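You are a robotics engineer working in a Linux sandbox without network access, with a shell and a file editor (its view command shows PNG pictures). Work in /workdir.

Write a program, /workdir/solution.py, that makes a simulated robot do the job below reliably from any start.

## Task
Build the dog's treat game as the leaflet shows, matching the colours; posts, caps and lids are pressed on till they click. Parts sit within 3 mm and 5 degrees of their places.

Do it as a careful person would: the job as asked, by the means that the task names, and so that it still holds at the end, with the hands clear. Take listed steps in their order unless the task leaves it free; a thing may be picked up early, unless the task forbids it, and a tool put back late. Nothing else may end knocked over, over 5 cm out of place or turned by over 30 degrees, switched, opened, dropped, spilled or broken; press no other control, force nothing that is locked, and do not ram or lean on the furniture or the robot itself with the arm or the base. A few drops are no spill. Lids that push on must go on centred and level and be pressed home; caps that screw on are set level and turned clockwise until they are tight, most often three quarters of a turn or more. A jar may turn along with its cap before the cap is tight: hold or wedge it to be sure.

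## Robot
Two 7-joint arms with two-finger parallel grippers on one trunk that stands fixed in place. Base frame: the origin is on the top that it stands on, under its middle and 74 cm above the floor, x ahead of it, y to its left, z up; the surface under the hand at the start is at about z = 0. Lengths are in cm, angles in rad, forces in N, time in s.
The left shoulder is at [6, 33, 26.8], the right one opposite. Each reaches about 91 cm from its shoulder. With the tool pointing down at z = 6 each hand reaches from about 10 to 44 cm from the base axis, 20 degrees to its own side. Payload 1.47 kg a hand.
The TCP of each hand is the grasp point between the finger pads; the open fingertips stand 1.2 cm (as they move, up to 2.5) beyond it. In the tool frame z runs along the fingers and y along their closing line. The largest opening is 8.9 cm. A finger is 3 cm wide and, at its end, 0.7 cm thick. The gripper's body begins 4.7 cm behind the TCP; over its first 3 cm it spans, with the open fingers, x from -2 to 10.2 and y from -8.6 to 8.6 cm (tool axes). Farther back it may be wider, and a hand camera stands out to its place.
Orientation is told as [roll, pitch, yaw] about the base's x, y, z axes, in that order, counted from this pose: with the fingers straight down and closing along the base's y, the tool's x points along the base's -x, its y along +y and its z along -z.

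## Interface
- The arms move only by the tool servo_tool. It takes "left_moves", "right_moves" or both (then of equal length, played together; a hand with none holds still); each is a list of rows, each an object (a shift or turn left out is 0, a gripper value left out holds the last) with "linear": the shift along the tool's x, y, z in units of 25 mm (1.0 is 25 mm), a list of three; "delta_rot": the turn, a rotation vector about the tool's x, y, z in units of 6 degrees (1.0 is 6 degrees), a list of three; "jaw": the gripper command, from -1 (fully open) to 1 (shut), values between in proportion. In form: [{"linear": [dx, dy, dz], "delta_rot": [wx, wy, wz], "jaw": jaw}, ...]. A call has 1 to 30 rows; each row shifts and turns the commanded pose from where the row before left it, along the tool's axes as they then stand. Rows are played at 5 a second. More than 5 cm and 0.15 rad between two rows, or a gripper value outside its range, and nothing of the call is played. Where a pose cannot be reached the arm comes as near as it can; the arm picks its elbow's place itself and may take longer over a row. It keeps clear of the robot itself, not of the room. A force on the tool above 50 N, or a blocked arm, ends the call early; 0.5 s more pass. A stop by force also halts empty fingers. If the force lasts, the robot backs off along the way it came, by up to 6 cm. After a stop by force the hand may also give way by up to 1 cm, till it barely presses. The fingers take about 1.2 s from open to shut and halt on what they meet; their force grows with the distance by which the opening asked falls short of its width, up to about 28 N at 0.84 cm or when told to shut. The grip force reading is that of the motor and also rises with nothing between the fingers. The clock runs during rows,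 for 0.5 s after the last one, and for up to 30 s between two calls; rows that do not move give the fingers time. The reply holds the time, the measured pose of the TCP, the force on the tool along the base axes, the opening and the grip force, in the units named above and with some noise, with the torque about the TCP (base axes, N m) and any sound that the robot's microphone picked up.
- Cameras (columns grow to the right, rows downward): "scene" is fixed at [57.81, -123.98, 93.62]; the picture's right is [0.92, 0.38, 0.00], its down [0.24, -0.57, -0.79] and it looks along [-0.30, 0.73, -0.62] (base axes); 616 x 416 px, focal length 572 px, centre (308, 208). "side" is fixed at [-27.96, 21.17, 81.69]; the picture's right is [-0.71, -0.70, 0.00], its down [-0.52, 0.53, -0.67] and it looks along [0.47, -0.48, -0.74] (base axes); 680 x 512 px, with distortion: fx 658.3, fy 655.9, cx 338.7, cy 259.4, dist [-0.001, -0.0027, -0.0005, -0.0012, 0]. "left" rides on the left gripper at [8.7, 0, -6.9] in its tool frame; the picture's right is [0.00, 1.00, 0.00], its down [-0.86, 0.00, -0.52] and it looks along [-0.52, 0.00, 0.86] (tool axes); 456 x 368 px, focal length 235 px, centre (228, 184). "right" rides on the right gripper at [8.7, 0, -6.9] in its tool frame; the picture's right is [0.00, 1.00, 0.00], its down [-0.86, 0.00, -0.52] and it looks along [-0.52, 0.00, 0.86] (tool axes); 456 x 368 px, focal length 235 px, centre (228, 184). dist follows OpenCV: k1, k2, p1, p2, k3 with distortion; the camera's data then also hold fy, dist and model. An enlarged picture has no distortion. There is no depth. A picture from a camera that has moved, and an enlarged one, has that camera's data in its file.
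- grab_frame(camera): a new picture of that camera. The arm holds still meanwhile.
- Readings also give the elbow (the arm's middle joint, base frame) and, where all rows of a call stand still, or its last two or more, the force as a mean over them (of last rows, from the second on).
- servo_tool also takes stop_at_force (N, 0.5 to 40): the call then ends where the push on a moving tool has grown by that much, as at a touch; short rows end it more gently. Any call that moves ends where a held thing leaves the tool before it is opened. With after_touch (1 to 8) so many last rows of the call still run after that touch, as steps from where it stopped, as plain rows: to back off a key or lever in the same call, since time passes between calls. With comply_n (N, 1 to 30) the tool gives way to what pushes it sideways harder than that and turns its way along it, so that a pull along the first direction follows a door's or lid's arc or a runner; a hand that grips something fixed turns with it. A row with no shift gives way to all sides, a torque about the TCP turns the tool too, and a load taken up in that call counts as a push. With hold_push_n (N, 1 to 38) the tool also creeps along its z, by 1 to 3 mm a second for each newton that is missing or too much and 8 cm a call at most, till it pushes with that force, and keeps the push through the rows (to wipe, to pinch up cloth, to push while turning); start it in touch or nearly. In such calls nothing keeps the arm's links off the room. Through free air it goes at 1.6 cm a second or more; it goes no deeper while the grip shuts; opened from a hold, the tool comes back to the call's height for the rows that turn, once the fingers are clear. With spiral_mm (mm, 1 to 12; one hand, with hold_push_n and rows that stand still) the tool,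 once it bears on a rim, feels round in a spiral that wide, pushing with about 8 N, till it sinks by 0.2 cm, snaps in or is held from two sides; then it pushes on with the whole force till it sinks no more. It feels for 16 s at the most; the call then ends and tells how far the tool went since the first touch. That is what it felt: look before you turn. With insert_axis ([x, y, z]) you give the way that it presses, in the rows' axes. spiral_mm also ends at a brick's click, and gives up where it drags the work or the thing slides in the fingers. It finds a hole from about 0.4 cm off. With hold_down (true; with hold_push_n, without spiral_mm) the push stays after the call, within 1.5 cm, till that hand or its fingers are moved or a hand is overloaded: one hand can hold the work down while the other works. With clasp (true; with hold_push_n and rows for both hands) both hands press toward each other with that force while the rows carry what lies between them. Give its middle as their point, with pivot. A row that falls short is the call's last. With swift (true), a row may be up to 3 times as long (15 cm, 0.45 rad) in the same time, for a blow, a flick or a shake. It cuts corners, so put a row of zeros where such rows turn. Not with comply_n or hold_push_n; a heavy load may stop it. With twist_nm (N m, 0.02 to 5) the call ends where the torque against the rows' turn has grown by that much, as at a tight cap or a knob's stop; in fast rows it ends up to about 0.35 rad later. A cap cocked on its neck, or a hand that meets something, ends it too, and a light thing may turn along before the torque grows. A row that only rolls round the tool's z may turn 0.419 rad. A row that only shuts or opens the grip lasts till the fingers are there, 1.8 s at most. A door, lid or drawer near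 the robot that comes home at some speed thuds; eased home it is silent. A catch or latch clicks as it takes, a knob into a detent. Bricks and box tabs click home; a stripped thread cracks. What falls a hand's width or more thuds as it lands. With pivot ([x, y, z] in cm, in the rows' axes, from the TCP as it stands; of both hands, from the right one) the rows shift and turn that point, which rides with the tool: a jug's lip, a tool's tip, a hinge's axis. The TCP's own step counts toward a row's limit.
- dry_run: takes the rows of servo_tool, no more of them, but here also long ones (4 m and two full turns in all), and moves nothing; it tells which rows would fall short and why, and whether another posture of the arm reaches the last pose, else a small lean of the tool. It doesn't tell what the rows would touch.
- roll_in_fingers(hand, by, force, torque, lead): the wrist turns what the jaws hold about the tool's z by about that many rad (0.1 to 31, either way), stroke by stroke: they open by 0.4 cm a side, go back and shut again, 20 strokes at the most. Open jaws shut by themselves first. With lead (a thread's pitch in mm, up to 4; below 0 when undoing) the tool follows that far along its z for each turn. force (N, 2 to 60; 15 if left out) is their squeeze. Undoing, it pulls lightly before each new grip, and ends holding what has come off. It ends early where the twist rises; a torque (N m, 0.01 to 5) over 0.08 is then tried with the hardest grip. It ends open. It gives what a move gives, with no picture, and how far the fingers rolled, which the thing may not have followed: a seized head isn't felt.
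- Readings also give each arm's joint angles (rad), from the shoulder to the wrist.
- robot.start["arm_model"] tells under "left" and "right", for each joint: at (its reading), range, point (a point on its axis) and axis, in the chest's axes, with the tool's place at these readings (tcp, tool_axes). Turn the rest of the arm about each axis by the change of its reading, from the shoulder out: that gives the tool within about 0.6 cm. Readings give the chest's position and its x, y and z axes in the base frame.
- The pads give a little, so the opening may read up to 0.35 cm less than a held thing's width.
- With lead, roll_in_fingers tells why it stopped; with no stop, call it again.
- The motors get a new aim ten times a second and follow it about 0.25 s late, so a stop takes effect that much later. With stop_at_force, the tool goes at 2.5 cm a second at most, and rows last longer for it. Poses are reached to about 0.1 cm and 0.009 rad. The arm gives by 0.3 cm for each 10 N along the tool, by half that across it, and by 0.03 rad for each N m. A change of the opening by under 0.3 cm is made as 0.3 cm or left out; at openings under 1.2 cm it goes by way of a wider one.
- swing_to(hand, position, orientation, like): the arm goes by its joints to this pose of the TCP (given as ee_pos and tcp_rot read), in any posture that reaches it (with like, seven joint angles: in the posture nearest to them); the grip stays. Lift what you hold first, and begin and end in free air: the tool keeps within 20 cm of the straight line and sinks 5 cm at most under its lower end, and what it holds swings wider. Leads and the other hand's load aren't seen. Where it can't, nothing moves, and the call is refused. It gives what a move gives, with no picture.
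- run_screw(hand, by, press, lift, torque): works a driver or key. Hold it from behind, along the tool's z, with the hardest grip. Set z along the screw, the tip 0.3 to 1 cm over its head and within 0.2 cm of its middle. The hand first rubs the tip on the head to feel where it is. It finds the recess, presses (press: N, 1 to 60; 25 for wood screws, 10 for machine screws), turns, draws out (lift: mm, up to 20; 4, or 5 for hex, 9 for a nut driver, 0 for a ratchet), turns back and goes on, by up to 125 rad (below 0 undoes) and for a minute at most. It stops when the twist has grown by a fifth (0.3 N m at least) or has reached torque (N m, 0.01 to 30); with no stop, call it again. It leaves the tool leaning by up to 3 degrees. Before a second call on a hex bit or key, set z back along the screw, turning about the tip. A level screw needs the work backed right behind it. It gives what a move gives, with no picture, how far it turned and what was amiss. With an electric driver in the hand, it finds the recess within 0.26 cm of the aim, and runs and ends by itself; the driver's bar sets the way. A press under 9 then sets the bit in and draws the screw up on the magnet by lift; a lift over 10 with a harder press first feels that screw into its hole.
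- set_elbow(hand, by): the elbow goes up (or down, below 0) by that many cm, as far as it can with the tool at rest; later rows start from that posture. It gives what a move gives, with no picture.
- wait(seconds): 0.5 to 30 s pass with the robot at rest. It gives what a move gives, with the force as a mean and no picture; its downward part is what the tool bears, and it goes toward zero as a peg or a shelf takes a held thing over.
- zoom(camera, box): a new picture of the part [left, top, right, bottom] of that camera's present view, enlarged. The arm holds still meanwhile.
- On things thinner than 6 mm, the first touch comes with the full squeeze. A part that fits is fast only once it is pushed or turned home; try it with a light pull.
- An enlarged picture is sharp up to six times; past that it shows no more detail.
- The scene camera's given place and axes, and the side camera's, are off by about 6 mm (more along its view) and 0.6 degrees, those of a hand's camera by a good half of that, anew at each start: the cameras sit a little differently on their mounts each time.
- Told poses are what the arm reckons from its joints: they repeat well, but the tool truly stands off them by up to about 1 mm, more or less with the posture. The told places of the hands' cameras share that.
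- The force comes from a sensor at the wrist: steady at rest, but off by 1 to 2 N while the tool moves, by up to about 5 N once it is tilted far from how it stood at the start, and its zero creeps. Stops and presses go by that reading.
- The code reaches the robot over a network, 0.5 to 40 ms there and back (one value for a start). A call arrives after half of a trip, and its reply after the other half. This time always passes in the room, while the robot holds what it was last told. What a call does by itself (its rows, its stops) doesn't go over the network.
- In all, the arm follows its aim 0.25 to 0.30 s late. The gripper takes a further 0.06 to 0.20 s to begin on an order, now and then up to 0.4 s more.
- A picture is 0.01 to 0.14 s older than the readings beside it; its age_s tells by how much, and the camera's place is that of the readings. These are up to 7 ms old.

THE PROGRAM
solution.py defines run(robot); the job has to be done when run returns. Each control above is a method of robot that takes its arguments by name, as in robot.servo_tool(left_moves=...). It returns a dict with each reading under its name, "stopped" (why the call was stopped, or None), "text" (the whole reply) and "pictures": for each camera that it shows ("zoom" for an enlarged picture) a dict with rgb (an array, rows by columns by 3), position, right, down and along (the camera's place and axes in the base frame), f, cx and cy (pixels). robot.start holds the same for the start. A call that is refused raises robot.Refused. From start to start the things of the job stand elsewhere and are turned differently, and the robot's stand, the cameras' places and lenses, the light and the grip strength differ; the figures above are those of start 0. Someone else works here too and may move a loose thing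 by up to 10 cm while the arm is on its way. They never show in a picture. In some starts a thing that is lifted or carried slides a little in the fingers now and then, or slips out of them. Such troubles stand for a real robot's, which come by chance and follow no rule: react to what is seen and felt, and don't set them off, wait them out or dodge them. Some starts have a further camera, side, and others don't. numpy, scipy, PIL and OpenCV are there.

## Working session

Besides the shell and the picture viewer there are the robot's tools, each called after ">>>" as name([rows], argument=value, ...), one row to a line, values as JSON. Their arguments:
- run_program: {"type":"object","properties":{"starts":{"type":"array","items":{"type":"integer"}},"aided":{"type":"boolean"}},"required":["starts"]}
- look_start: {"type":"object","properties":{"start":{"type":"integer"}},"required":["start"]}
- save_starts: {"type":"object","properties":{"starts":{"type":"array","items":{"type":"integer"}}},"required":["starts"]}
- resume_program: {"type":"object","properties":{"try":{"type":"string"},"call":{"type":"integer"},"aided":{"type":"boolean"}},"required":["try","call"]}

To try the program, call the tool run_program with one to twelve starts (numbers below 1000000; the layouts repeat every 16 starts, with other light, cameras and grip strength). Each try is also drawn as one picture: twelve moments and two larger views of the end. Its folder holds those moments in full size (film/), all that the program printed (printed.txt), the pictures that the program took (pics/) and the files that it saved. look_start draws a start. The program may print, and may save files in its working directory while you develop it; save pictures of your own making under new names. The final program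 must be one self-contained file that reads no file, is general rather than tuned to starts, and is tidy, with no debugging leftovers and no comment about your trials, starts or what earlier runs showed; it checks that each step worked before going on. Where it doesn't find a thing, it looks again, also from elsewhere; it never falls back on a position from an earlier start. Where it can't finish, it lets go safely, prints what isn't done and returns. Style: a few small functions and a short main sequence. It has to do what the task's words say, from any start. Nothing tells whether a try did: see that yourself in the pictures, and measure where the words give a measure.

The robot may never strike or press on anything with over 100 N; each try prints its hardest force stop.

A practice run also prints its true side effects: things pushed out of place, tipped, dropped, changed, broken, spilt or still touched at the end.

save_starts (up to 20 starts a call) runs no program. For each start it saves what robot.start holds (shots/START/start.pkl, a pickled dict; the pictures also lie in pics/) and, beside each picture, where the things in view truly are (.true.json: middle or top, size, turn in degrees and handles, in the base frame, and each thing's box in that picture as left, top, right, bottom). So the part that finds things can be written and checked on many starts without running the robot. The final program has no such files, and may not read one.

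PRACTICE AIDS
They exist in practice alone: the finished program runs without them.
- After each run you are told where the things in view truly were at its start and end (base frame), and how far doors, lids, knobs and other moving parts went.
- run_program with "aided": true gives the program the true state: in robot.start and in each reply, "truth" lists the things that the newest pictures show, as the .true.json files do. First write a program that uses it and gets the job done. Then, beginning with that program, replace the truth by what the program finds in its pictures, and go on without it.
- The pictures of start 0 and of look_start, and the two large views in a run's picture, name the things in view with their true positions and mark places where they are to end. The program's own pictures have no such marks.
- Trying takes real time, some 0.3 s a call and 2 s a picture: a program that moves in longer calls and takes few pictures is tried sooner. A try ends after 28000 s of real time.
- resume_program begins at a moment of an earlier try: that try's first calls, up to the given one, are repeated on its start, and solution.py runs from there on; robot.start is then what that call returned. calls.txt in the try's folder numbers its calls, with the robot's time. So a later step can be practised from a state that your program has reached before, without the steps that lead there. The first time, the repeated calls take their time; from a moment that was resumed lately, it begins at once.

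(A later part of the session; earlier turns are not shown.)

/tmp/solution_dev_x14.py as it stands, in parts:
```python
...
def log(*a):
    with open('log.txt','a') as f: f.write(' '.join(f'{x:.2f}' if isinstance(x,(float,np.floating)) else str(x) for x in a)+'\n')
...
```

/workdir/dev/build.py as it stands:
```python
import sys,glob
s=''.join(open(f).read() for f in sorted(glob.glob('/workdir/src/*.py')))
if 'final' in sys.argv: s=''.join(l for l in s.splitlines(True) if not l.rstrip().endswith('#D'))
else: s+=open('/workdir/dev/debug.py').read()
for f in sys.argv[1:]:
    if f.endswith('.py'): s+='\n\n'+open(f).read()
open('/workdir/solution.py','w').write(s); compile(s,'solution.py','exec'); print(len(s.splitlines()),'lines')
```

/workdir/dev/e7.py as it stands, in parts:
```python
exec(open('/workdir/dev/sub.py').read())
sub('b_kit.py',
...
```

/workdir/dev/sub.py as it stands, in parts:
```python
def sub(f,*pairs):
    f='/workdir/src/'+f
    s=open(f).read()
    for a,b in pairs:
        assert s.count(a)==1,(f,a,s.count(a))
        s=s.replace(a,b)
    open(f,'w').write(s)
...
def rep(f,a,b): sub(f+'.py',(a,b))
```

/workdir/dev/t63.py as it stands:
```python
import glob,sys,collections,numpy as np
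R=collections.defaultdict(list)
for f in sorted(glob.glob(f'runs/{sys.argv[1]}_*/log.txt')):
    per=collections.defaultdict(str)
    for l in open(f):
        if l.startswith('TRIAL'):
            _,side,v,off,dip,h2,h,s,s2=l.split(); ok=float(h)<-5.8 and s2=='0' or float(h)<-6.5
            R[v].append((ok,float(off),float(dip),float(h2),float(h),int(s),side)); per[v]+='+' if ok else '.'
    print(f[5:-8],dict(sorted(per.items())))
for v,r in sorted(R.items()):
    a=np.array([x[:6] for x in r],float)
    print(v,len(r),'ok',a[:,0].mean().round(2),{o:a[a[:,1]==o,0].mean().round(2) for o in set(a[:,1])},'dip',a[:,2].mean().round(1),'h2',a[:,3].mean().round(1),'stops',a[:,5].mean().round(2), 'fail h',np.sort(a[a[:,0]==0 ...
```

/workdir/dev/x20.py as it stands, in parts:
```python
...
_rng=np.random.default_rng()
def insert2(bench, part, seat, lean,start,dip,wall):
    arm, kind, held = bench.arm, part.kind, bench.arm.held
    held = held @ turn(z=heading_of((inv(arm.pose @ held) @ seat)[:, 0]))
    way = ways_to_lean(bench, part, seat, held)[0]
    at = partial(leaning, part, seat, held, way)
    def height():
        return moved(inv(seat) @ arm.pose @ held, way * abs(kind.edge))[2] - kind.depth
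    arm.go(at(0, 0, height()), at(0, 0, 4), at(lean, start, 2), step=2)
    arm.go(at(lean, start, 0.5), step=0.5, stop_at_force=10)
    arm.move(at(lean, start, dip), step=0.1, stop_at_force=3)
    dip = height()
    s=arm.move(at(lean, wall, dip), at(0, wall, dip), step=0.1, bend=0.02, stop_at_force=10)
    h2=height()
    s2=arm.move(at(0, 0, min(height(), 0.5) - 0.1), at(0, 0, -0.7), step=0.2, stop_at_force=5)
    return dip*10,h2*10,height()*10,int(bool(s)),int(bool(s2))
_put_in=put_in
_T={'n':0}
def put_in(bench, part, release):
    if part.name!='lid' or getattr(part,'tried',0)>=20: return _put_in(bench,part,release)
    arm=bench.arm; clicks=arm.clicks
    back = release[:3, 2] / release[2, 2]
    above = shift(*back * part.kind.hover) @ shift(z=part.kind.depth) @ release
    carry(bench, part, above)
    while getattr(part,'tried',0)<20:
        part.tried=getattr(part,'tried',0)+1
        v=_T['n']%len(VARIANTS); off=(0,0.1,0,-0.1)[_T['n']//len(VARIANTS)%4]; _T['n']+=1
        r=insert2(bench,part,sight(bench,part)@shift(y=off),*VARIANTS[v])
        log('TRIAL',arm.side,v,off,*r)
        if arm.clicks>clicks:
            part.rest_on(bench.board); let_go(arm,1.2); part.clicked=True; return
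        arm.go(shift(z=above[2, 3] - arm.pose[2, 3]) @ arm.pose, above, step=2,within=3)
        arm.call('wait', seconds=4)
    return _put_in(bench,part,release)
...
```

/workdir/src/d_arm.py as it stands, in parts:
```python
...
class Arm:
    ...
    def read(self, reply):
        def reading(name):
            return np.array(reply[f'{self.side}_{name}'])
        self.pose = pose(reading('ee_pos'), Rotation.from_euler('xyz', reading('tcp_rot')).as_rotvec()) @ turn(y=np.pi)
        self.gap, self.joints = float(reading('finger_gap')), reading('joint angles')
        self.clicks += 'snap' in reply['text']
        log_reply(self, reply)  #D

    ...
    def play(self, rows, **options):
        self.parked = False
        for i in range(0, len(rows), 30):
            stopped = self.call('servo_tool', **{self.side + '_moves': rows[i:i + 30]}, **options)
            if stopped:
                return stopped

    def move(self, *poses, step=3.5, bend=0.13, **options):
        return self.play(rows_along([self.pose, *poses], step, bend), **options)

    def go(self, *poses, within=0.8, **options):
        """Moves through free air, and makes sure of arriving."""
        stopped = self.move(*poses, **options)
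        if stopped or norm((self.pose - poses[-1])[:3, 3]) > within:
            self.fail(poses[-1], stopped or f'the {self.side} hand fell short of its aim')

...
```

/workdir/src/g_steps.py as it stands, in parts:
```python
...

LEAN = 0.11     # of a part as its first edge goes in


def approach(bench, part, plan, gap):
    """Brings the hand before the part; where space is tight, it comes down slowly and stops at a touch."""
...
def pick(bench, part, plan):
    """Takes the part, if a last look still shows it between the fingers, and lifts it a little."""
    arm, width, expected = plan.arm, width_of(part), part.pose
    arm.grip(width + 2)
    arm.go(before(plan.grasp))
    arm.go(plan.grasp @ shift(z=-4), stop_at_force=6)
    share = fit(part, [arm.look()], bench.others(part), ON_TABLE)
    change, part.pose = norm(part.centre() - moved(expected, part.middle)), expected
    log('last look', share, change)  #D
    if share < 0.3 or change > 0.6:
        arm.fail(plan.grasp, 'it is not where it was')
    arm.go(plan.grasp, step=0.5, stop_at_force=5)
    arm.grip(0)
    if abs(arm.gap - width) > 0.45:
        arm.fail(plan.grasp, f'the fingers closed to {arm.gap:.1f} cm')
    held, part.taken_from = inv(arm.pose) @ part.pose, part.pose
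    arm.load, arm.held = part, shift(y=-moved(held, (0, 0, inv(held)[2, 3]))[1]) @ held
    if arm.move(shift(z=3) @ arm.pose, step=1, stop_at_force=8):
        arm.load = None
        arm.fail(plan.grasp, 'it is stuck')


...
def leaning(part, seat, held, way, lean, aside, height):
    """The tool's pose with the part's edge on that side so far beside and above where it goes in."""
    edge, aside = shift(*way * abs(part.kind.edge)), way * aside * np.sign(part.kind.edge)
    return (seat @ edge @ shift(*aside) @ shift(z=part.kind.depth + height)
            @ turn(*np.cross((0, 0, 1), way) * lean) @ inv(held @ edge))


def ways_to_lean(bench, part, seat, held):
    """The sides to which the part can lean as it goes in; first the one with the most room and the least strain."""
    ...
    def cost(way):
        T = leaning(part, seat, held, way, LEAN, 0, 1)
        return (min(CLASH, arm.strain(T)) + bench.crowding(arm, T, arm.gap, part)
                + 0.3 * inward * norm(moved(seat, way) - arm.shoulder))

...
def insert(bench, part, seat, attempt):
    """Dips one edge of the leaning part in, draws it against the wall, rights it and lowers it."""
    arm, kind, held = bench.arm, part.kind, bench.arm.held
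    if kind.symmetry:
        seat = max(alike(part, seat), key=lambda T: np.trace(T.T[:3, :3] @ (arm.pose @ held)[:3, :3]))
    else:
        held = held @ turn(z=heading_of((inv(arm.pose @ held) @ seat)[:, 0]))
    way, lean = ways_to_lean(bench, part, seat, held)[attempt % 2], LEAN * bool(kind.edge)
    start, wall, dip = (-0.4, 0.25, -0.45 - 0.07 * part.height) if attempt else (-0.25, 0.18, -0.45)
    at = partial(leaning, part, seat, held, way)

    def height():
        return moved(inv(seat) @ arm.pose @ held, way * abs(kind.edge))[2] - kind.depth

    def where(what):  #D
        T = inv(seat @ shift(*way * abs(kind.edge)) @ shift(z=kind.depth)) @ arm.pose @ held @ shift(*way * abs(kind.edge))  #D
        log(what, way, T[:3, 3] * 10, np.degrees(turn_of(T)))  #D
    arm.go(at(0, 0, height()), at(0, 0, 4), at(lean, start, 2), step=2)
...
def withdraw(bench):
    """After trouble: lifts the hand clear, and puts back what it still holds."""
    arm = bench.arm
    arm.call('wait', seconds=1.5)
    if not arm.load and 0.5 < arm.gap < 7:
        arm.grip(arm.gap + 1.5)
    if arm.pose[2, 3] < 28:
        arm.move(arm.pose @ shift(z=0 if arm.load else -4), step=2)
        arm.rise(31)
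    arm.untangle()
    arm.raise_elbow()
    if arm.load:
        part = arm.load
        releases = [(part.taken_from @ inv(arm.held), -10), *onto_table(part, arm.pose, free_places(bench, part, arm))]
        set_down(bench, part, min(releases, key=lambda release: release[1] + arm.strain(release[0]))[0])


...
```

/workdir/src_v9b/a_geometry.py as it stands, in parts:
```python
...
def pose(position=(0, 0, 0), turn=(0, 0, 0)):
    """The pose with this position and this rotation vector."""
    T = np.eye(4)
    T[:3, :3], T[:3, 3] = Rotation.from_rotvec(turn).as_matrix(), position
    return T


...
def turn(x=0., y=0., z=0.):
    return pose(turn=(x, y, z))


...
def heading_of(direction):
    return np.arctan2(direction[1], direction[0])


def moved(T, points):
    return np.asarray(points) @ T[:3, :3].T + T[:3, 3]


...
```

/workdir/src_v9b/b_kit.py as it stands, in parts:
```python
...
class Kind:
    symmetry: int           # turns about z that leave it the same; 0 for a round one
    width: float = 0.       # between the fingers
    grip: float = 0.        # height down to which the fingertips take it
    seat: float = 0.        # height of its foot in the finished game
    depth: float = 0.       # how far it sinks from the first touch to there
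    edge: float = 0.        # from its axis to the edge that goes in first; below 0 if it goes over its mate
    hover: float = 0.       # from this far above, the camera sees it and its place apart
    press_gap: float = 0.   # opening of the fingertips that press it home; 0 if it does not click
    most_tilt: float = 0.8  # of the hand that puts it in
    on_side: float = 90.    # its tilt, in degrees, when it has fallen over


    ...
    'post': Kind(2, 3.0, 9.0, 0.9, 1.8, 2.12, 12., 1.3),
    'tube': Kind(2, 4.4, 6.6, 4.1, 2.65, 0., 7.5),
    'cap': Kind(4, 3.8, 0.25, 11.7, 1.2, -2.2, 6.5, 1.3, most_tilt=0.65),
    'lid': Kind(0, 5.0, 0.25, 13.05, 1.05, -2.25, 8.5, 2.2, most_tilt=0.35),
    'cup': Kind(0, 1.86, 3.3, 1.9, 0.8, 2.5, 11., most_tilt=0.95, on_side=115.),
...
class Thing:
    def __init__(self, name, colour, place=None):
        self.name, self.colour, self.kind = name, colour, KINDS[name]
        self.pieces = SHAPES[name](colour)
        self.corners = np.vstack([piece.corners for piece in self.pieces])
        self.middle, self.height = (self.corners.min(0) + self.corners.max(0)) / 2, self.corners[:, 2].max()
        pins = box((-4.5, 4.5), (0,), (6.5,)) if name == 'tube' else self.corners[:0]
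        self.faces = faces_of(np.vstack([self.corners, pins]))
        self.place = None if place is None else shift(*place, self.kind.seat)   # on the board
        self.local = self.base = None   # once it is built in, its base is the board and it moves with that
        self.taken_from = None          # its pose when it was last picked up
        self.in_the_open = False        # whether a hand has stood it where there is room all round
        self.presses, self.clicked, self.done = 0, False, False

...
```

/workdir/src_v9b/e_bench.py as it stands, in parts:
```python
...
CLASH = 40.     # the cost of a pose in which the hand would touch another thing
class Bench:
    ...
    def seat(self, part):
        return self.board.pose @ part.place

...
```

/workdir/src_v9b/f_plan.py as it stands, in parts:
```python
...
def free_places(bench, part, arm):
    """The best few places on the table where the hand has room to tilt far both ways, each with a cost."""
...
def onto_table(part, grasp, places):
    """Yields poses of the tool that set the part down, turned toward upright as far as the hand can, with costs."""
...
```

```bash
cd /workdir && cat > dev/t64.py <<'E'
import glob,sys,re,numpy as np
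for f in sorted(glob.glob(f'runs/079_*/log.txt')):
    tube=None
    for l in open(f):
        if l.startswith('fit') and ' tube ' in l: tube=re.findall(r'\[([^\]]*)\]',l)
        if l.startswith('TRIAL') and l.split()[2]=='2':
            _,side,v,off,dip,h2,h,s,s2=l.split(); ok=float(h)<-5.8 and s2=='0' or float(h)<-6.5
            if not ok or f.endswith('19/log.txt'): print(f[14:17],'OK ' if ok else 'bad',off,dip,h2,h,s,s2,'tube x',tube[1].split()[0],'tilt',tube[2].split()[0])
E
python3 dev/t64.py; ls runs/079_start184 | head; ls runs/079_start184/pics | wc -l
```

```text
157 bad 0 -3.29 -1.76 -2.97 1 1 tube x -0.08 tilt -0.97
184 bad 0 -0.18 1.06 1.14 0 1 tube x 0.21 tilt -3.47
184 bad 0.10 -4.12 -1.91 -1.84 1 1 tube x -0.13 tilt 1.43
184 bad -0.10 -3.40 0.77 -1.21 0 1 tube x -0.22 tilt 0.5
184 bad 0 -0.58 1.51 1.58 0 1 tube x -0.77 tilt 0.31
184 bad 0.10 -3.73 -0.76 -0.47 1 1 tube x -0.7 tilt 0.02
184 bad -0.10 -3.82 -0.93 -1.54 0 1 tube x 0.11 tilt -0.65
19/ OK  0 -3.31 -3.29 -7.07 0 0 tube x -0.2 tilt 1.42
19/ bad 0.10 -3.76 -0.54 -1.13 0 1 tube x 0.16 tilt 0.97
19/ OK  0 -2.42 -3.05 -6.33 0 0 tube x 0.64 tilt -2.1
19/ OK  -0.10 -2.12 -3.34 -7.06 0 0 tube x 0.52 tilt -2.53
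19/ OK  0 -3.87 -2.11 -7.42 1 0 tube x 0.51 tilt -1.09
19/ OK  0.10 -3.76 -3.54 -6.74 0 0 tube x -0.66 tilt 1.87
19/ OK  0 -2.97 -2.26 -7.41 0 0 tube x -0.12 tilt -3.25
19/ OK  -0.10 -2.68 -1.94 -7.60 0 0 tube x -0.02 tilt -2.5
19/ bad 0 -1.88 1.06 0.52 0 1 tube x -0.09 tilt -2.46
19/ OK  0.10 -4.08 -3.07 -7.39 0 0 tube x 0.56 tilt 0.36
19/ bad 0 4.04 5.87 0.83 0 1 tube x 0.81 tilt -1.11
19/ OK  -0.10 -3.10 -3.41 -6.56 0 0 tube x 0.08 tilt -3.
50/ bad 0 -0.57 1.69 1.29 0 1 tube x 0.14 tilt -2.61
50/ bad 0.10 -2.80 -0.98 -1.42 0 1 tube x 0.09 tilt 0.59
50/ bad 0 -4.53 -0.95 -0.83 1 1 tube x 0.11 tilt 0.03
50/ bad 0 -2.72 -0.53 1.36 1 1 tube x 0.01 tilt -1.16
50/ bad -0.10 -3.27 -0.40 -0.72 0 1 tube x 0.01 tilt -0.37
calls.txt
film
film.png
fit001.jpg
fit002.jpg
fit003.jpg
fit004.jpg
fit005.jpg
fit006.jpg
fit007.jpg
424
```

```bash
cd /workdir && python3 - <<'E'
s=open('/workdir/dev/x20.py').read()
i=s.index('def insert2'); j=s.index('_put_in=put_in')
s=s[:i]+'''def insert2(bench, part, seat, v):
    arm, kind, held = bench.arm, part.kind, bench.arm.held
    held = held @ turn(z=heading_of((inv(arm.pose @ held) @ seat)[:, 0]))
    way = ways_to_lean(bench, part, seat, held)[0]
    at = partial(leaning, part, seat, held, way)
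    def height():
        return moved(inv(seat) @ arm.pose @ held, way * abs(kind.edge))[2] - kind.depth
    def spiral():
        return arm.play([{}]*10, hold_push_n=5, spiral_mm=3, insert_axis=(-arm.pose[2, :3]).tolist())
    lean,start=0.2,-0.25
    if v==2:
        arm.go(at(0, 0, height()), at(0, 0, 4), at(0, 0, 2), step=2)
        arm.go(at(0, 0, 0.3), step=0.5, stop_at_force=10)
        s2=spiral(); log('spiral',s2)
        return 0,0,height()*10,0,0
    arm.go(at(0, 0, height()), at(0, 0, 4), at(lean, start, 2), step=2)
    arm.go(at(lean, start, 0.5), step=0.5, stop_at_force=10)
    arm.move(at(lean, start, -0.7), step=0.1, stop_at_force=3)
    dip = height()
    if v==0:
        s=arm.move(at(lean, 0.25, dip+0.1), at(0.08,0.3,dip+0.25), at(0, 0.35, dip+0.25), step=0.1, bend=0.02, stop_at_force=10)
        h2=height()
        s2=arm.move(at(0, 0.3, min(height(), 0.5) - 0.2), at(0, 0.1, -0.7), step=0.2, stop_at_force=5)
    else:
        def tw(a,*k): return seat@turn(z=a)@inv(seat)@at(0,0,0)@inv(at(0,0,0))@at(*k) if 0 else at(*k)@held@turn(z=a)@inv(held)
        s=arm.move(at(lean, 0.25, dip+0.1), at(0.08,0.3,dip+0.15), tw(0.12,0.03,0.35,dip+0.15), tw(-0.1,0, 0.35, dip+0.1), step=0.1, bend=0.03, stop_at_force=10)
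        h2=height()
        s2=arm.move(tw(0,0, 0.3, min(height(), 0.5) - 0.2), at(0, 0.1, -0.7), step=0.2, stop_at_force=5)
    h=height()
    if h>-0.58:
        r=spiral(); log('RESCUE',h*10,height()*10,r)
    return dip*10,h2*10,h*10,int(bool(s)),int(bool(s2))
'''+s[j:]
s=s.replace(s.splitlines()[0],"VARIANTS=[(0,),(1,),(2,)]").replace(">=20",">=15").replace("<20","<15").replace("seconds=4","seconds=8")
open('/workdir/dev/x22.py','w').write(s)
E
python3 dev/build.py dev/x22.py
```

```text
1632 lines
```

>>> run_program(starts=[19,184,50,157], aided=true)

```text
start 19: the program ran to its end; ended at 1622 s after 849 calls; force stops 0; side effects: none; picture: runs/080_start19/film.png
truly, at the start (base frame, cm): treat game board middle [45.2, -0.8, 1.4], turned -178.0 degrees; green cup middle [22.8, -10.5, 2.3], turned 19.0 degrees; green cup middle [20.9, -0.6, 2.3], turned 19.0 degrees; green cup middle [5.1, 9.0, 2.3], turned -20.0 degrees; treat tube middle [22.2, 13.1, 5.0], turned 158.0 degrees; treat tube middle [12.1, 20.8, 5.0], turned 178.0 degrees; red post middle [69.6, 23.4, 6.0], turned -176.0 degrees; red post cap middle [71.7, 12.4, 1.0], turned -146.0 degrees; yellow post middle [79.2, 10.2, 6.0], turned 150.0 degrees; yellow post cap middle [79.0, 3.6, 1.0], turned 159.0 degrees; blue post middle [61.4, 17.6, 6.0], turned 154.0 degrees; blue post cap middle [65.3, 5.8, 1.0], turned 179.0 degrees; orange lid middle [69.0, -0.8, 0.8], turned -6.0 degrees; orange lid middle [79.7, -6.1, 0.8], turned -12.0 degrees; leaflet middle [55.3, -25.9, 13.3], turned -167.0 degrees
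truly, at the end (base frame, cm): treat game board middle [45.0, -0.9, 1.4], turned -178.0 degrees; green cup middle [22.8, -10.5, 2.3], turned 19.0 degrees; green cup middle [20.9, -0.6, 2.3], turned 19.0 degrees; green cup middle [5.1, 9.0, 2.3], turned -20.0 degrees; treat tube middle [49.8, -4.7, 9.1], turned -178.0 degrees; treat tube middle [40.5, -5.1, 9.1], turned 2.0 degrees; red post middle [54.8, -4.6, 6.9], turned -179.0 degrees; red post cap middle [54.7, -4.6, 12.7], turned -178.0 degrees; yellow post middle [45.2, -4.9, 6.9], turned -178.0 degrees; yellow post cap middle [45.2, -4.9, 12.7], turned -178.0 degrees; blue post middle [35.6, -5.3, 6.9], turned -179.0 degrees; blue post cap middle [35.6, -5.3, 12.7], turned -178.0 degrees; orange lid middle [49.8, -4.7, 13.8], turned 26.0 degrees; orange lid middle [40.5, -5.1, 13.8], turned 105.0 degrees; leaflet middle [55.3, -25.9, 13.3], turned -167.0 degrees

start 184: the program ran to its end; ended at 1597 s after 881 calls; force stops 0; side effects: none; picture: runs/080_start184/film.png
truly, at the start (base frame, cm): treat game board middle [33.7, -28.7, 1.4], turned -82.0 degrees; green cup middle [36.5, -49.2, 2.3], turned 66.0 degrees; green cup middle [27.6, -59.3, 2.3], turned 87.0 degrees; green cup middle [40.4, -69.9, 2.3], turned 67.0 degrees; treat tube middle [16.1, -47.7, 5.0], turned -77.0 degrees; treat tube middle [17.1, -66.2, 5.0], turned -73.0 degrees; red post middle [18.1, 9.3, 6.0], turned -126.0 degrees; red post cap middle [26.8, 10.2, 1.0], turned -113.0 degrees; yellow post middle [19.6, -1.5, 6.0], turned -72.0 degrees; yellow post cap middle [31.8, 2.0, 1.0], turned -71.0 degrees; blue post middle [19.6, -8.9, 6.0], turned -110.0 degrees; blue post cap middle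 [31.1, -8.4, 1.0], turned -93.0 degrees; orange lid middle [39.3, -5.9, 0.8], turned 95.0 degrees; orange lid middle [42.4, 8.1, 0.8], turned 99.0 degrees; leaflet middle [60.8, -19.7, 13.3], turned -78.0 degrees
truly, at the end (base frame, cm): treat game board middle [34.0, -28.8, 1.4], turned -82.0 degrees; green cup middle [36.5, -49.2, 2.3], turned 66.0 degrees; green cup middle [27.6, -59.3, 2.3], turned 87.0 degrees; green cup middle [40.4, -69.9, 2.3], turned 67.0 degrees; treat tube middle [38.7, -32.8, 9.1], turned -82.0 degrees; treat tube middle [37.3, -23.7, 9.1], turned 98.0 degrees; red post middle [36.6, -18.8, 6.9], turned 98.0 degrees; red post cap middle [36.6, -18.8, 12.7], turned -82.0 degrees; yellow post middle [38.0, -28.3, 6.9], turned -82.0 degrees; yellow post cap middle [38.0, -28.3, 12.7], turned -82.0 degrees; blue post middle [39.4, -37.8, 6.9], turned 98.0 degrees; blue post cap middle [39.4, -37.8, 12.7], turned 98.0 degrees; orange lid middle [37.3, -23.7, 13.8], turned 155.0 degrees; orange lid middle [38.7, -32.8, 13.8], turned -25.0 degrees; leaflet middle [60.8, -19.7, 13.3], turned -78.0 degrees
yellow cap: it is not where it was

start 50: the program ran to its end; ended at 1475 s after 845 calls; force stops 0; side effects: none; picture: runs/080_start50/film.png
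truly, at the start (base frame, cm): treat game board middle [27.7, -22.5, 1.4], turned -83.0 degrees; green cup middle [22.8, -48.1, 2.3], turned 89.0 degrees; green cup middle [40.2, -56.3, 2.3], turned 123.0 degrees; green cup middle [34.4, -65.0, 2.3], turned 92.0 degrees; treat tube middle [14.2, -46.1, 5.0], turned -98.0 degrees; treat tube middle [17.2, -61.5, 5.0], turned -114.0 degrees; red post middle [8.6, 5.0, 6.0], turned -65.0 degrees; red post cap middle [26.1, 14.6, 1.0], turned -114.0 degrees; yellow post middle [12.9, -5.1, 6.0], turned -69.0 degrees; yellow post cap middle [25.6, 7.9, 1.0], turned -66.0 degrees; blue post middle [9.9, -11.3, 6.0], turned -129.0 degrees; blue post cap middle [18.9, -0.9, 1.0], turned -62.0 degrees; orange lid middle [30.9, -1.8, 0.8], turned 94.0 degrees; orange lid middle [35.7, 13.8, 0.8], turned 70.0 degrees; leaflet middle [56.6, -22.7, 13.3], turned -97.0 degrees
truly, at the end (base frame, cm): treat game board middle [27.8, -23.3, 1.4], turned -85.0 degrees; green cup middle [22.8, -48.1, 2.3], turned 89.0 degrees; green cup middle [40.2, -56.3, 2.3], turned 123.0 degrees; green cup middle [34.4, -65.0, 2.3], turned 92.0 degrees; treat tube middle [32.2, -27.6, 9.1], turned 95.0 degrees; treat tube middle [31.4, -18.3, 9.1], turned 95.0 degrees; red post middle [31.0, -13.4, 6.9], turned -85.0 degrees; red post cap middle [31.0, -13.4, 12.7], turned -85.0 degrees; yellow post middle [31.8, -22.9, 6.9], turned -85.0 degrees; yellow post cap middle [31.8, -22.9, 12.7], turned 5.0 degrees; blue post middle [32.7, -32.5, 6.9], turned 95.0 degrees; blue post cap middle [32.7, -32.5, 12.7], turned -175.0 degrees; orange lid middle [32.4, -27.6, 13.8], turned 127.0 degrees; orange lid middle [31.4, -18.3, 13.8], turned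 108.0 degrees; leaflet middle [56.6, -22.7, 13.3], turned -97.0 degrees

start 157: the program ran to its end; ended at 1741 s after 962 calls; force stops 0; side effects: none; picture: runs/080_start157/film.png
truly, at the start (base frame, cm): treat game board middle [25.8, -22.1, 1.4], turned -92.0 degrees; green cup middle [36.2, -43.4, 2.3], turned 86.0 degrees; green cup middle [31.0, -56.7, 2.3], turned 86.0 degrees; green cup middle [30.9, -68.7, 2.3], turned 93.0 degrees; treat tube middle [19.6, -45.2, 5.0], turned -87.0 degrees; treat tube middle [22.0, -57.2, 5.0], turned -82.0 degrees; red post middle [8.4, 6.3, 6.0], turned -56.0 degrees; red post cap middle [17.0, 7.8, 1.0], turned -98.0 degrees; yellow post middle [9.1, -7.3, 6.0], turned -124.0 degrees; yellow post cap middle [20.1, -3.2, 1.0], turned -94.0 degrees; blue post middle [8.5, -15.0, 6.0], turned -67.0 degrees; blue post cap middle [29.9, 1.0, 1.0], turned -88.0 degrees; orange lid middle [41.3, 2.3, 0.8], turned 72.0 degrees; orange lid middle [40.3, 10.6, 0.8], turned 64.0 degrees; leaflet middle [55.0, -24.6, 13.3], turned -81.0 degrees
truly, at the end (base frame, cm): treat game board middle [26.0, -22.8, 1.4], turned -93.0 degrees; green cup middle [36.2, -43.4, 2.3], turned 86.0 degrees; green cup middle [31.0, -56.7, 2.3], turned 86.0 degrees; green cup middle [30.9, -68.7, 2.3], turned 93.0 degrees; treat tube middle [29.7, -27.9, 9.1], turned 87.0 degrees; treat tube middle [30.2, -18.4, 9.1], turned 87.0 degrees; red post middle [30.4, -13.4, 6.9], turned -93.0 degrees; red post cap middle [30.4, -13.4, 12.7], turned -93.0 degrees; yellow post middle [30.0, -23.0, 6.9], turned 87.0 degrees; yellow post cap middle [30.0, -23.0, 12.7], turned 177.0 degrees; blue post middle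 [29.5, -32.6, 6.9], turned -93.0 degrees; blue post cap middle [29.5, -32.6, 12.8], turned -93.0 degrees; orange lid middle [30.2, -18.4, 13.8], turned 98.0 degrees; orange lid middle [29.8, -27.9, 13.8], turned 79.0 degrees; leaflet middle [55.0, -24.6, 13.3], turned -81.0 degrees
yellow cap: it is not where it was
orange lid: it was not made out in the hand
```

```bash
cd /workdir && cp dev/final_v8.py solution.py; python3 dev/t63.py 080 | sed 's/np.float64//g'; grep -h "^RESCUE" runs/080*/log.txt | cut -c1-150;  grep -h -A1 "^spiral" runs/080*/log.txt | grep -v '^--' | paste - - | sed -E 's/spiral (stopped in row [0-9]+ )?//' | cut -c1-220 | head -24
```

```text
080_start157 {'0': '+.+..++.+.', '1': '+.+.+.+++.', '2': '.+..++....'}
080_start184 {'0': '++.++.+.+.', '1': '++.++..++.', '2': '+..+.....+'}
080_start19 {'0': '++..+..+.+', '1': '+++++...++', '2': '.+..+.....'}
080_start50 {'0': '+.++.++++.', '1': '+++.++++++', '2': '+++.+.....'}
0 40 ok 0.57 {(0.0): (0.7), (0.1): (0.42), (-0.1): (0.5)} dip -3.3 h2 -0.4 stops 0.0 fail h [-2.9 -2.5 -2.2 -2.1 -1.2  0.   0.   0.2  0.3  0.3]
1 40 ok 0.7 {(0.0): (0.85), (0.1): (0.5), (-0.1): (0.62)} dip -3.7 h2 -2.4 stops 0.05 fail h [-3.4 -2.8 -1.1 -1.  -0.6 -0.5 -0.1  0.4  0.5  0.8]
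2 40 ok 0.3 {(0.0): (0.3), (0.1): (0.42), (-0.1): (0.12)} dip 0.0 h2 0.0 stops 0.0 fail h [-5.5 -5.2 -5.1 -4.8 -4.8 -4.8 -4.7 -4.6 -4.6 -4.5]
RESCUE 0.04 -9.00 None
RESCUE -0.49 -9.14 None
RESCUE 0.97 -1.53 None
RESCUE -0.13 -9.14 None
RESCUE 1.15 0.70 stopped in row 10 (right hand): it sank and bears again, or is held from two sides; the commanded pose is now the measured one
RESCUE -2.83 -8.60 None
RESCUE 0.47 -8.86 stopped in row 10 (right hand): it sank and bears again, or is held from two sides; the commanded pose is now the measured one
RESCUE 0.74 -4.09 stopped in row 10 (right hand): it sank and bears again, or is held from two sides; the commanded pose is now the measured one
RESCUE 1.37 1.19 None
RESCUE -2.13 -5.36 stopped in row 10 (right hand): it sank and bears again, or is held from two sides; the commanded pose is now the measured one
RESCUE 0.49 -0.58 None
RESCUE -1.22 -8.21 stopped in row 10 (right hand): it sank and bears again, or is held from two sides; the commanded pose is now the measured one
RESCUE -1.08 -8.08 stopped in row 10 (right hand): it sank and bears again, or is held from two sides; the commanded pose is now the measured one
RESCUE -3.42 -8.34 stopped in row 10 (right hand): it sank and bears again, or is held from two sides; the commanded pose is now the measured one
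RESCUE 0.30 0.05 stopped in row 10 (right hand): it sank and bears again, or is held from two sides; the commanded pose is now the measured one
RESCUE 1.01 -1.51 stopped in row 10 (right hand): it sank and bears again, or is held from two sides; the commanded pose is now the measured one
RESCUE 0.84 0.64 None
RESCUE -2.93 -8.38 stopped in row 10 (left hand): it sank and bears again, or is held from two sides; the commanded pose is now the measured one
RESCUE 0.89 0.03 None
RESCUE 0.15 -3.01 None
RESCUE 0.86 -0.23 None
RESCUE 0.05 -3.75 None
RESCUE -1.03 -8.33 None
RESCUE -0.63 -4.38 stopped in row 10 (left hand): it sank and bears again, or is held from two sides; the commanded pose is now the measured one
RESCUE 0.59 -4.90 stopped in row 10 (left hand): it sank and bears again, or is held from two sides; the commanded pose is now the measured one
RESCUE -2.22 -8.11 stopped in row 10 (right hand): it sank and bears again, or is held from two sides; the commanded pose is now the measured one
RESCUE 0.39 -8.27 None
RESCUE -2.51 -8.48 stopped in row 10 (right hand): it sank and bears again, or is held from two sides; the commanded pose is now the measured one
RESCUE 0.26 -0.02 None
None	TRIAL right 2 0 0 0 -3.60 0 0
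(right hand): it sank and bears again, or is held from two sides; the commanded pose is now the measured one	TRIAL right 2 0.10 0 0 -8.61 0 0
(right hand): it sank and bears again, or is held from two sides; the commanded pose is now the measured one	TRIAL right 2 0 0 0 -5.12 0 0
(right hand): it sank and bears again, or is held from two sides; the commanded pose is now the measured one	TRIAL right 2 -0.10 0 0 -4.84 0 0
(right hand): it sank and bears again, or is held from two sides; the commanded pose is now the measured one	TRIAL right 2 0 0 0 -8.72 0 0
(right hand): it sank and bears again, or is held from two sides; the commanded pose is now the measured one	TRIAL right 2 0.10 0 0 -8.29 0 0
(right hand): it sank and bears again, or is held from two sides; the commanded pose is now the measured one	TRIAL right 2 0 0 0 -3.77 0 0
None	TRIAL right 2 -0.10 0 0 -0.10 0 0
(right hand): it sank and bears again, or is held from two sides; the commanded pose is now the measured one	TRIAL right 2 0 0 0 -5.53 0 0
(right hand): it sank and bears again, or is held from two sides; the commanded pose is now the measured one	TRIAL right 2 0.10 0 0 -5.19 0 0
(right hand): it sank and bears again, or is held from two sides; the commanded pose is now the measured one	TRIAL right 2 0 0 0 -7.85 0 0
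(right hand): it sank and bears again, or is held from two sides; the commanded pose is now the measured one	TRIAL right 2 0.10 0 0 -4.00 0 0
(right hand): it sank and bears again, or is held from two sides; the commanded pose is now the measured one	TRIAL right 2 0 0 0 -4.58 0 0
(right hand): it sank and bears again, or is held from two sides; the commanded pose is now the measured one	TRIAL right 2 -0.10 0 0 -7.82 0 0
(right hand): it sank and bears again, or is held from two sides; the commanded pose is now the measured one	TRIAL right 2 0 0 0 -4.81 0 0
None	TRIAL right 2 0.10 0 0 0.34 0 0
(right hand): it sank and bears again, or is held from two sides; the commanded pose is now the measured one	TRIAL right 2 0 0 0 -3.66 0 0
(right hand): it sank and bears again, or is held from two sides; the commanded pose is now the measured one	TRIAL right 2 -0.10 0 0 -3.92 0 0
(right hand): it sank and bears again, or is held from two sides; the commanded pose is now the measured one	TRIAL right 2 0 0 0 -4.37 0 0
None	TRIAL right 2 0.10 0 0 -8.70 0 0
None	TRIAL left 2 0 0 0 -0.78 0 0
(left hand): it sank and bears again, or is held from two sides; the commanded pose is now the measured one	TRIAL left 2 0.10 0 0 -5.82 0 0
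None	TRIAL left 2 0 0 0 -4.67 0 0
None	TRIAL left 2 -0.10 0 0 -0.53 0 0
```

```bash
cd /workdir && cat > dev/t65.py <<'E'
import glob,re,numpy as np,collections
out=collections.defaultdict(lambda:[0,0])
D={'post':18,'cap':12,'lid':10.5,'cup':8,'tube':26.5}
for f in sorted(glob.glob('runs/0[3-7]*/log.txt')):
    if f[5:8]in('078','079','076') and '170' in f or f[5:8]in('078','079'): continue
    cur=None;n=0
    for l in open(f):
        if l.startswith('====='): cur=l.split()[-1]
        if l.startswith('last look'): n=0
        if l.startswith('lowered'):
            v=[np.array(x.split(),float) for x in re.findall(r'\[([^\]]*)\]',l)]
            o=out[cur,min(n,1)]; o[0]+=v[1][2]<-0.7*D[cur]; o[1]+=1; n+=1
for k in sorted(out): print(k,out[k])
E
python3 dev/t65.py | sed 's/np.int64//'
```

```text
('cap', 0) [(228), 247]
('cap', 1) [(18), 21]
('cup', 0) [(228), 237]
('cup', 1) [(5), 6]
('lid', 0) [(138), 177]
('lid', 1) [(25), 46]
('post', 0) [(302), 305]
('post', 1) [(3), 3]
('tube', 0) [(161), 168]
('tube', 1) [(6), 10]
```

```bash
cd /workdir && python3 - <<'E'
exec(open('/workdir/dev/sub.py').read())
rep('b_kit',"""    most_tilt: float = 0.8  # of the hand that puts it in
""","""    lean: float = 0.11      # as its first edge goes in
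    most_tilt: float = 0.8  # of the hand that puts it in
""")
rep('b_kit',"'tube': Kind(2, 4.4, 6.6, 4.1, 2.65, 0., 7.5),","'tube': Kind(2, 4.4, 6.6, 4.1, 2.65, 0., 7.5, lean=0.),")
rep('b_kit',"8.5, 2.2, most_tilt=0.35),","8.5, 2.2, lean=0.2, most_tilt=0.35),")
rep('g_steps',"""LEAN = 0.11     # of a part as its first edge goes in


""","")
rep('g_steps',"leaning(part, seat, held, way, LEAN, 0, 1)","leaning(part, seat, held, way, part.kind.lean, 0, 1)")
rep('g_steps',"""    way, lean = ways_to_lean(bench, part, seat, held)[attempt % 2], LEAN * bool(kind.edge)
    start, wall, dip = (-0.4, 0.25, -0.45 - 0.07 * part.height) if attempt else (-0.25, 0.18, -0.45)
""","""    way, lean = ways_to_lean(bench, part, seat, held)[attempt % 2], kind.lean
    start, wall, dip = -0.25, 0.1 + 0.75 * lean, -0.45
    if attempt and part.name != 'lid':      # a lid that starts further off swings its tube aside
        start, wall, dip = -0.4, 0.25, dip - 0.07 * part.height
""")
rep('b_kit',"""        self.taken_from = None          # its pose when it was last picked up
""","""        self.taken_from = self.taken_by = None  # its pose, and the hand's, when it was last picked up
""")
rep('g_steps',"    held, part.taken_from = inv(arm.pose) @ part.pose, part.pose\n","    held, part.taken_from, part.taken_by = inv(arm.pose) @ part.pose, part.pose, arm.pose\n")
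rep('g_steps',"""        releases = [(part.taken_from @ inv(arm.held), -10), *onto_table(part, arm.pose, free_places(bench, part, arm))]
""","""        releases = [(part.taken_from @ inv(arm.held), -10), (part.taken_by, CLASH),
                    *onto_table(part, arm.pose, free_places(bench, part, arm))]
""")
E
grep -n "LEAN" src/*.py; sed -n '/^class Thing/,/def __str__/p' src/b_kit.py; python3 dev/build.py; cat dev/t4.py | head -30; ls dev/x*.py
```

```text
class Thing:
    def __init__(self, name, colour, place=None):
        self.name, self.colour, self.kind = name, colour, KINDS[name]
        self.pieces = SHAPES[name](colour)
        self.corners = np.vstack([piece.corners for piece in self.pieces])
        self.middle, self.height = (self.corners.min(0) + self.corners.max(0)) / 2, self.corners[:, 2].max()
        pins = box((-4.5, 4.5), (0,), (6.5,)) if name == 'tube' else self.corners[:0]
        self.faces = faces_of(np.vstack([self.corners, pins]))
        self.place = None if place is None else shift(*place, self.kind.seat)   # on the board
        self.local = self.base = None   # once it is built in, its base is the board and it moves with that
        self.taken_from = self.taken_by = None  # its pose, and the hand's, when it was last picked up
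        self.in_the_open = False        # whether a hand has stood it where there is room all round
        self.presses, self.clicked, self.done = 0, False, False

    def __str__(self):
1575 lines
exec(open('/workdir/dev/lib.py').read())
def log(*a):
    global last; last=a
class R:
    class Refused(Exception): pass
Arm.read=lambda s,r:None; Arm.reaches=lambda s,p:True; Arm.arc=lambda *a:[]; Arm.park=lambda s,c:setattr(s,'parked',True)
R.start=None
class Free:
    free=np.ones((3,3),np.float32)
    def project(s,p): return np.ones((len(p),2))
for s in map(int,sys.argv[1:]):
    t0=time.time(); b=Bench(R); b.overviews=[Free()]; b.arms[0].parked=True
    f=sorted(glob.glob(f'runs/*_start{s}/trouble1.pkl'))
    if f: b.overviews=load_bench(f[-1])[0].overviews
    for a in b.arms: a.pose=np.eye(4); a.beyond=[]
    tr=truth(s)
    def P(q): return pose([*q['centre'][:2],0],(0,0,np.radians(q['yaw'])))
    b.board.pose=P([t for t in tr if 'board' in t['name']][0])
    for p in b.parts:
        q=[t for t in tr if t['name'].replace('post cap','cap').replace('treat ','')==str(p)][0]; tr.remove(q); p.pose=P(q)
    out=[]
    for p in b.parts:
        try:
            pl=plan_move(b,p,False); pl.arm.parked=False
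            if last[3]>2.5 or pl.arm.side=='left' or pl.move!='build': out.append(f"{p.name}{p.colour[0]}/{pl.arm.side[0]}:{last[3]:.0f}{pl.move if pl.move!='build' else ''}(t{np.arccos(min(1,-pl.grasp[2,2])):.2f},w{last[6][3]:.1f})")
        except Trouble as t: out.append(f'{p}:FAIL')
        p.base=b.board; p.pose=b.seat(p)
    print(s,'*' if f else '',*out,f'{time.time()-t0:.0f}s')
dev/x1.py
dev/x10.py
dev/x11.py
dev/x12.py
dev/x13.py
dev/x14.py
dev/x2.py
dev/x20.py
dev/x21.py
dev/x22.py
dev/x23.py
dev/x24.py
dev/x25.py
dev/x3.py
dev/x4.py
dev/x5.py
dev/x6.py
dev/x7.py
dev/x8.py
dev/x9.py
```

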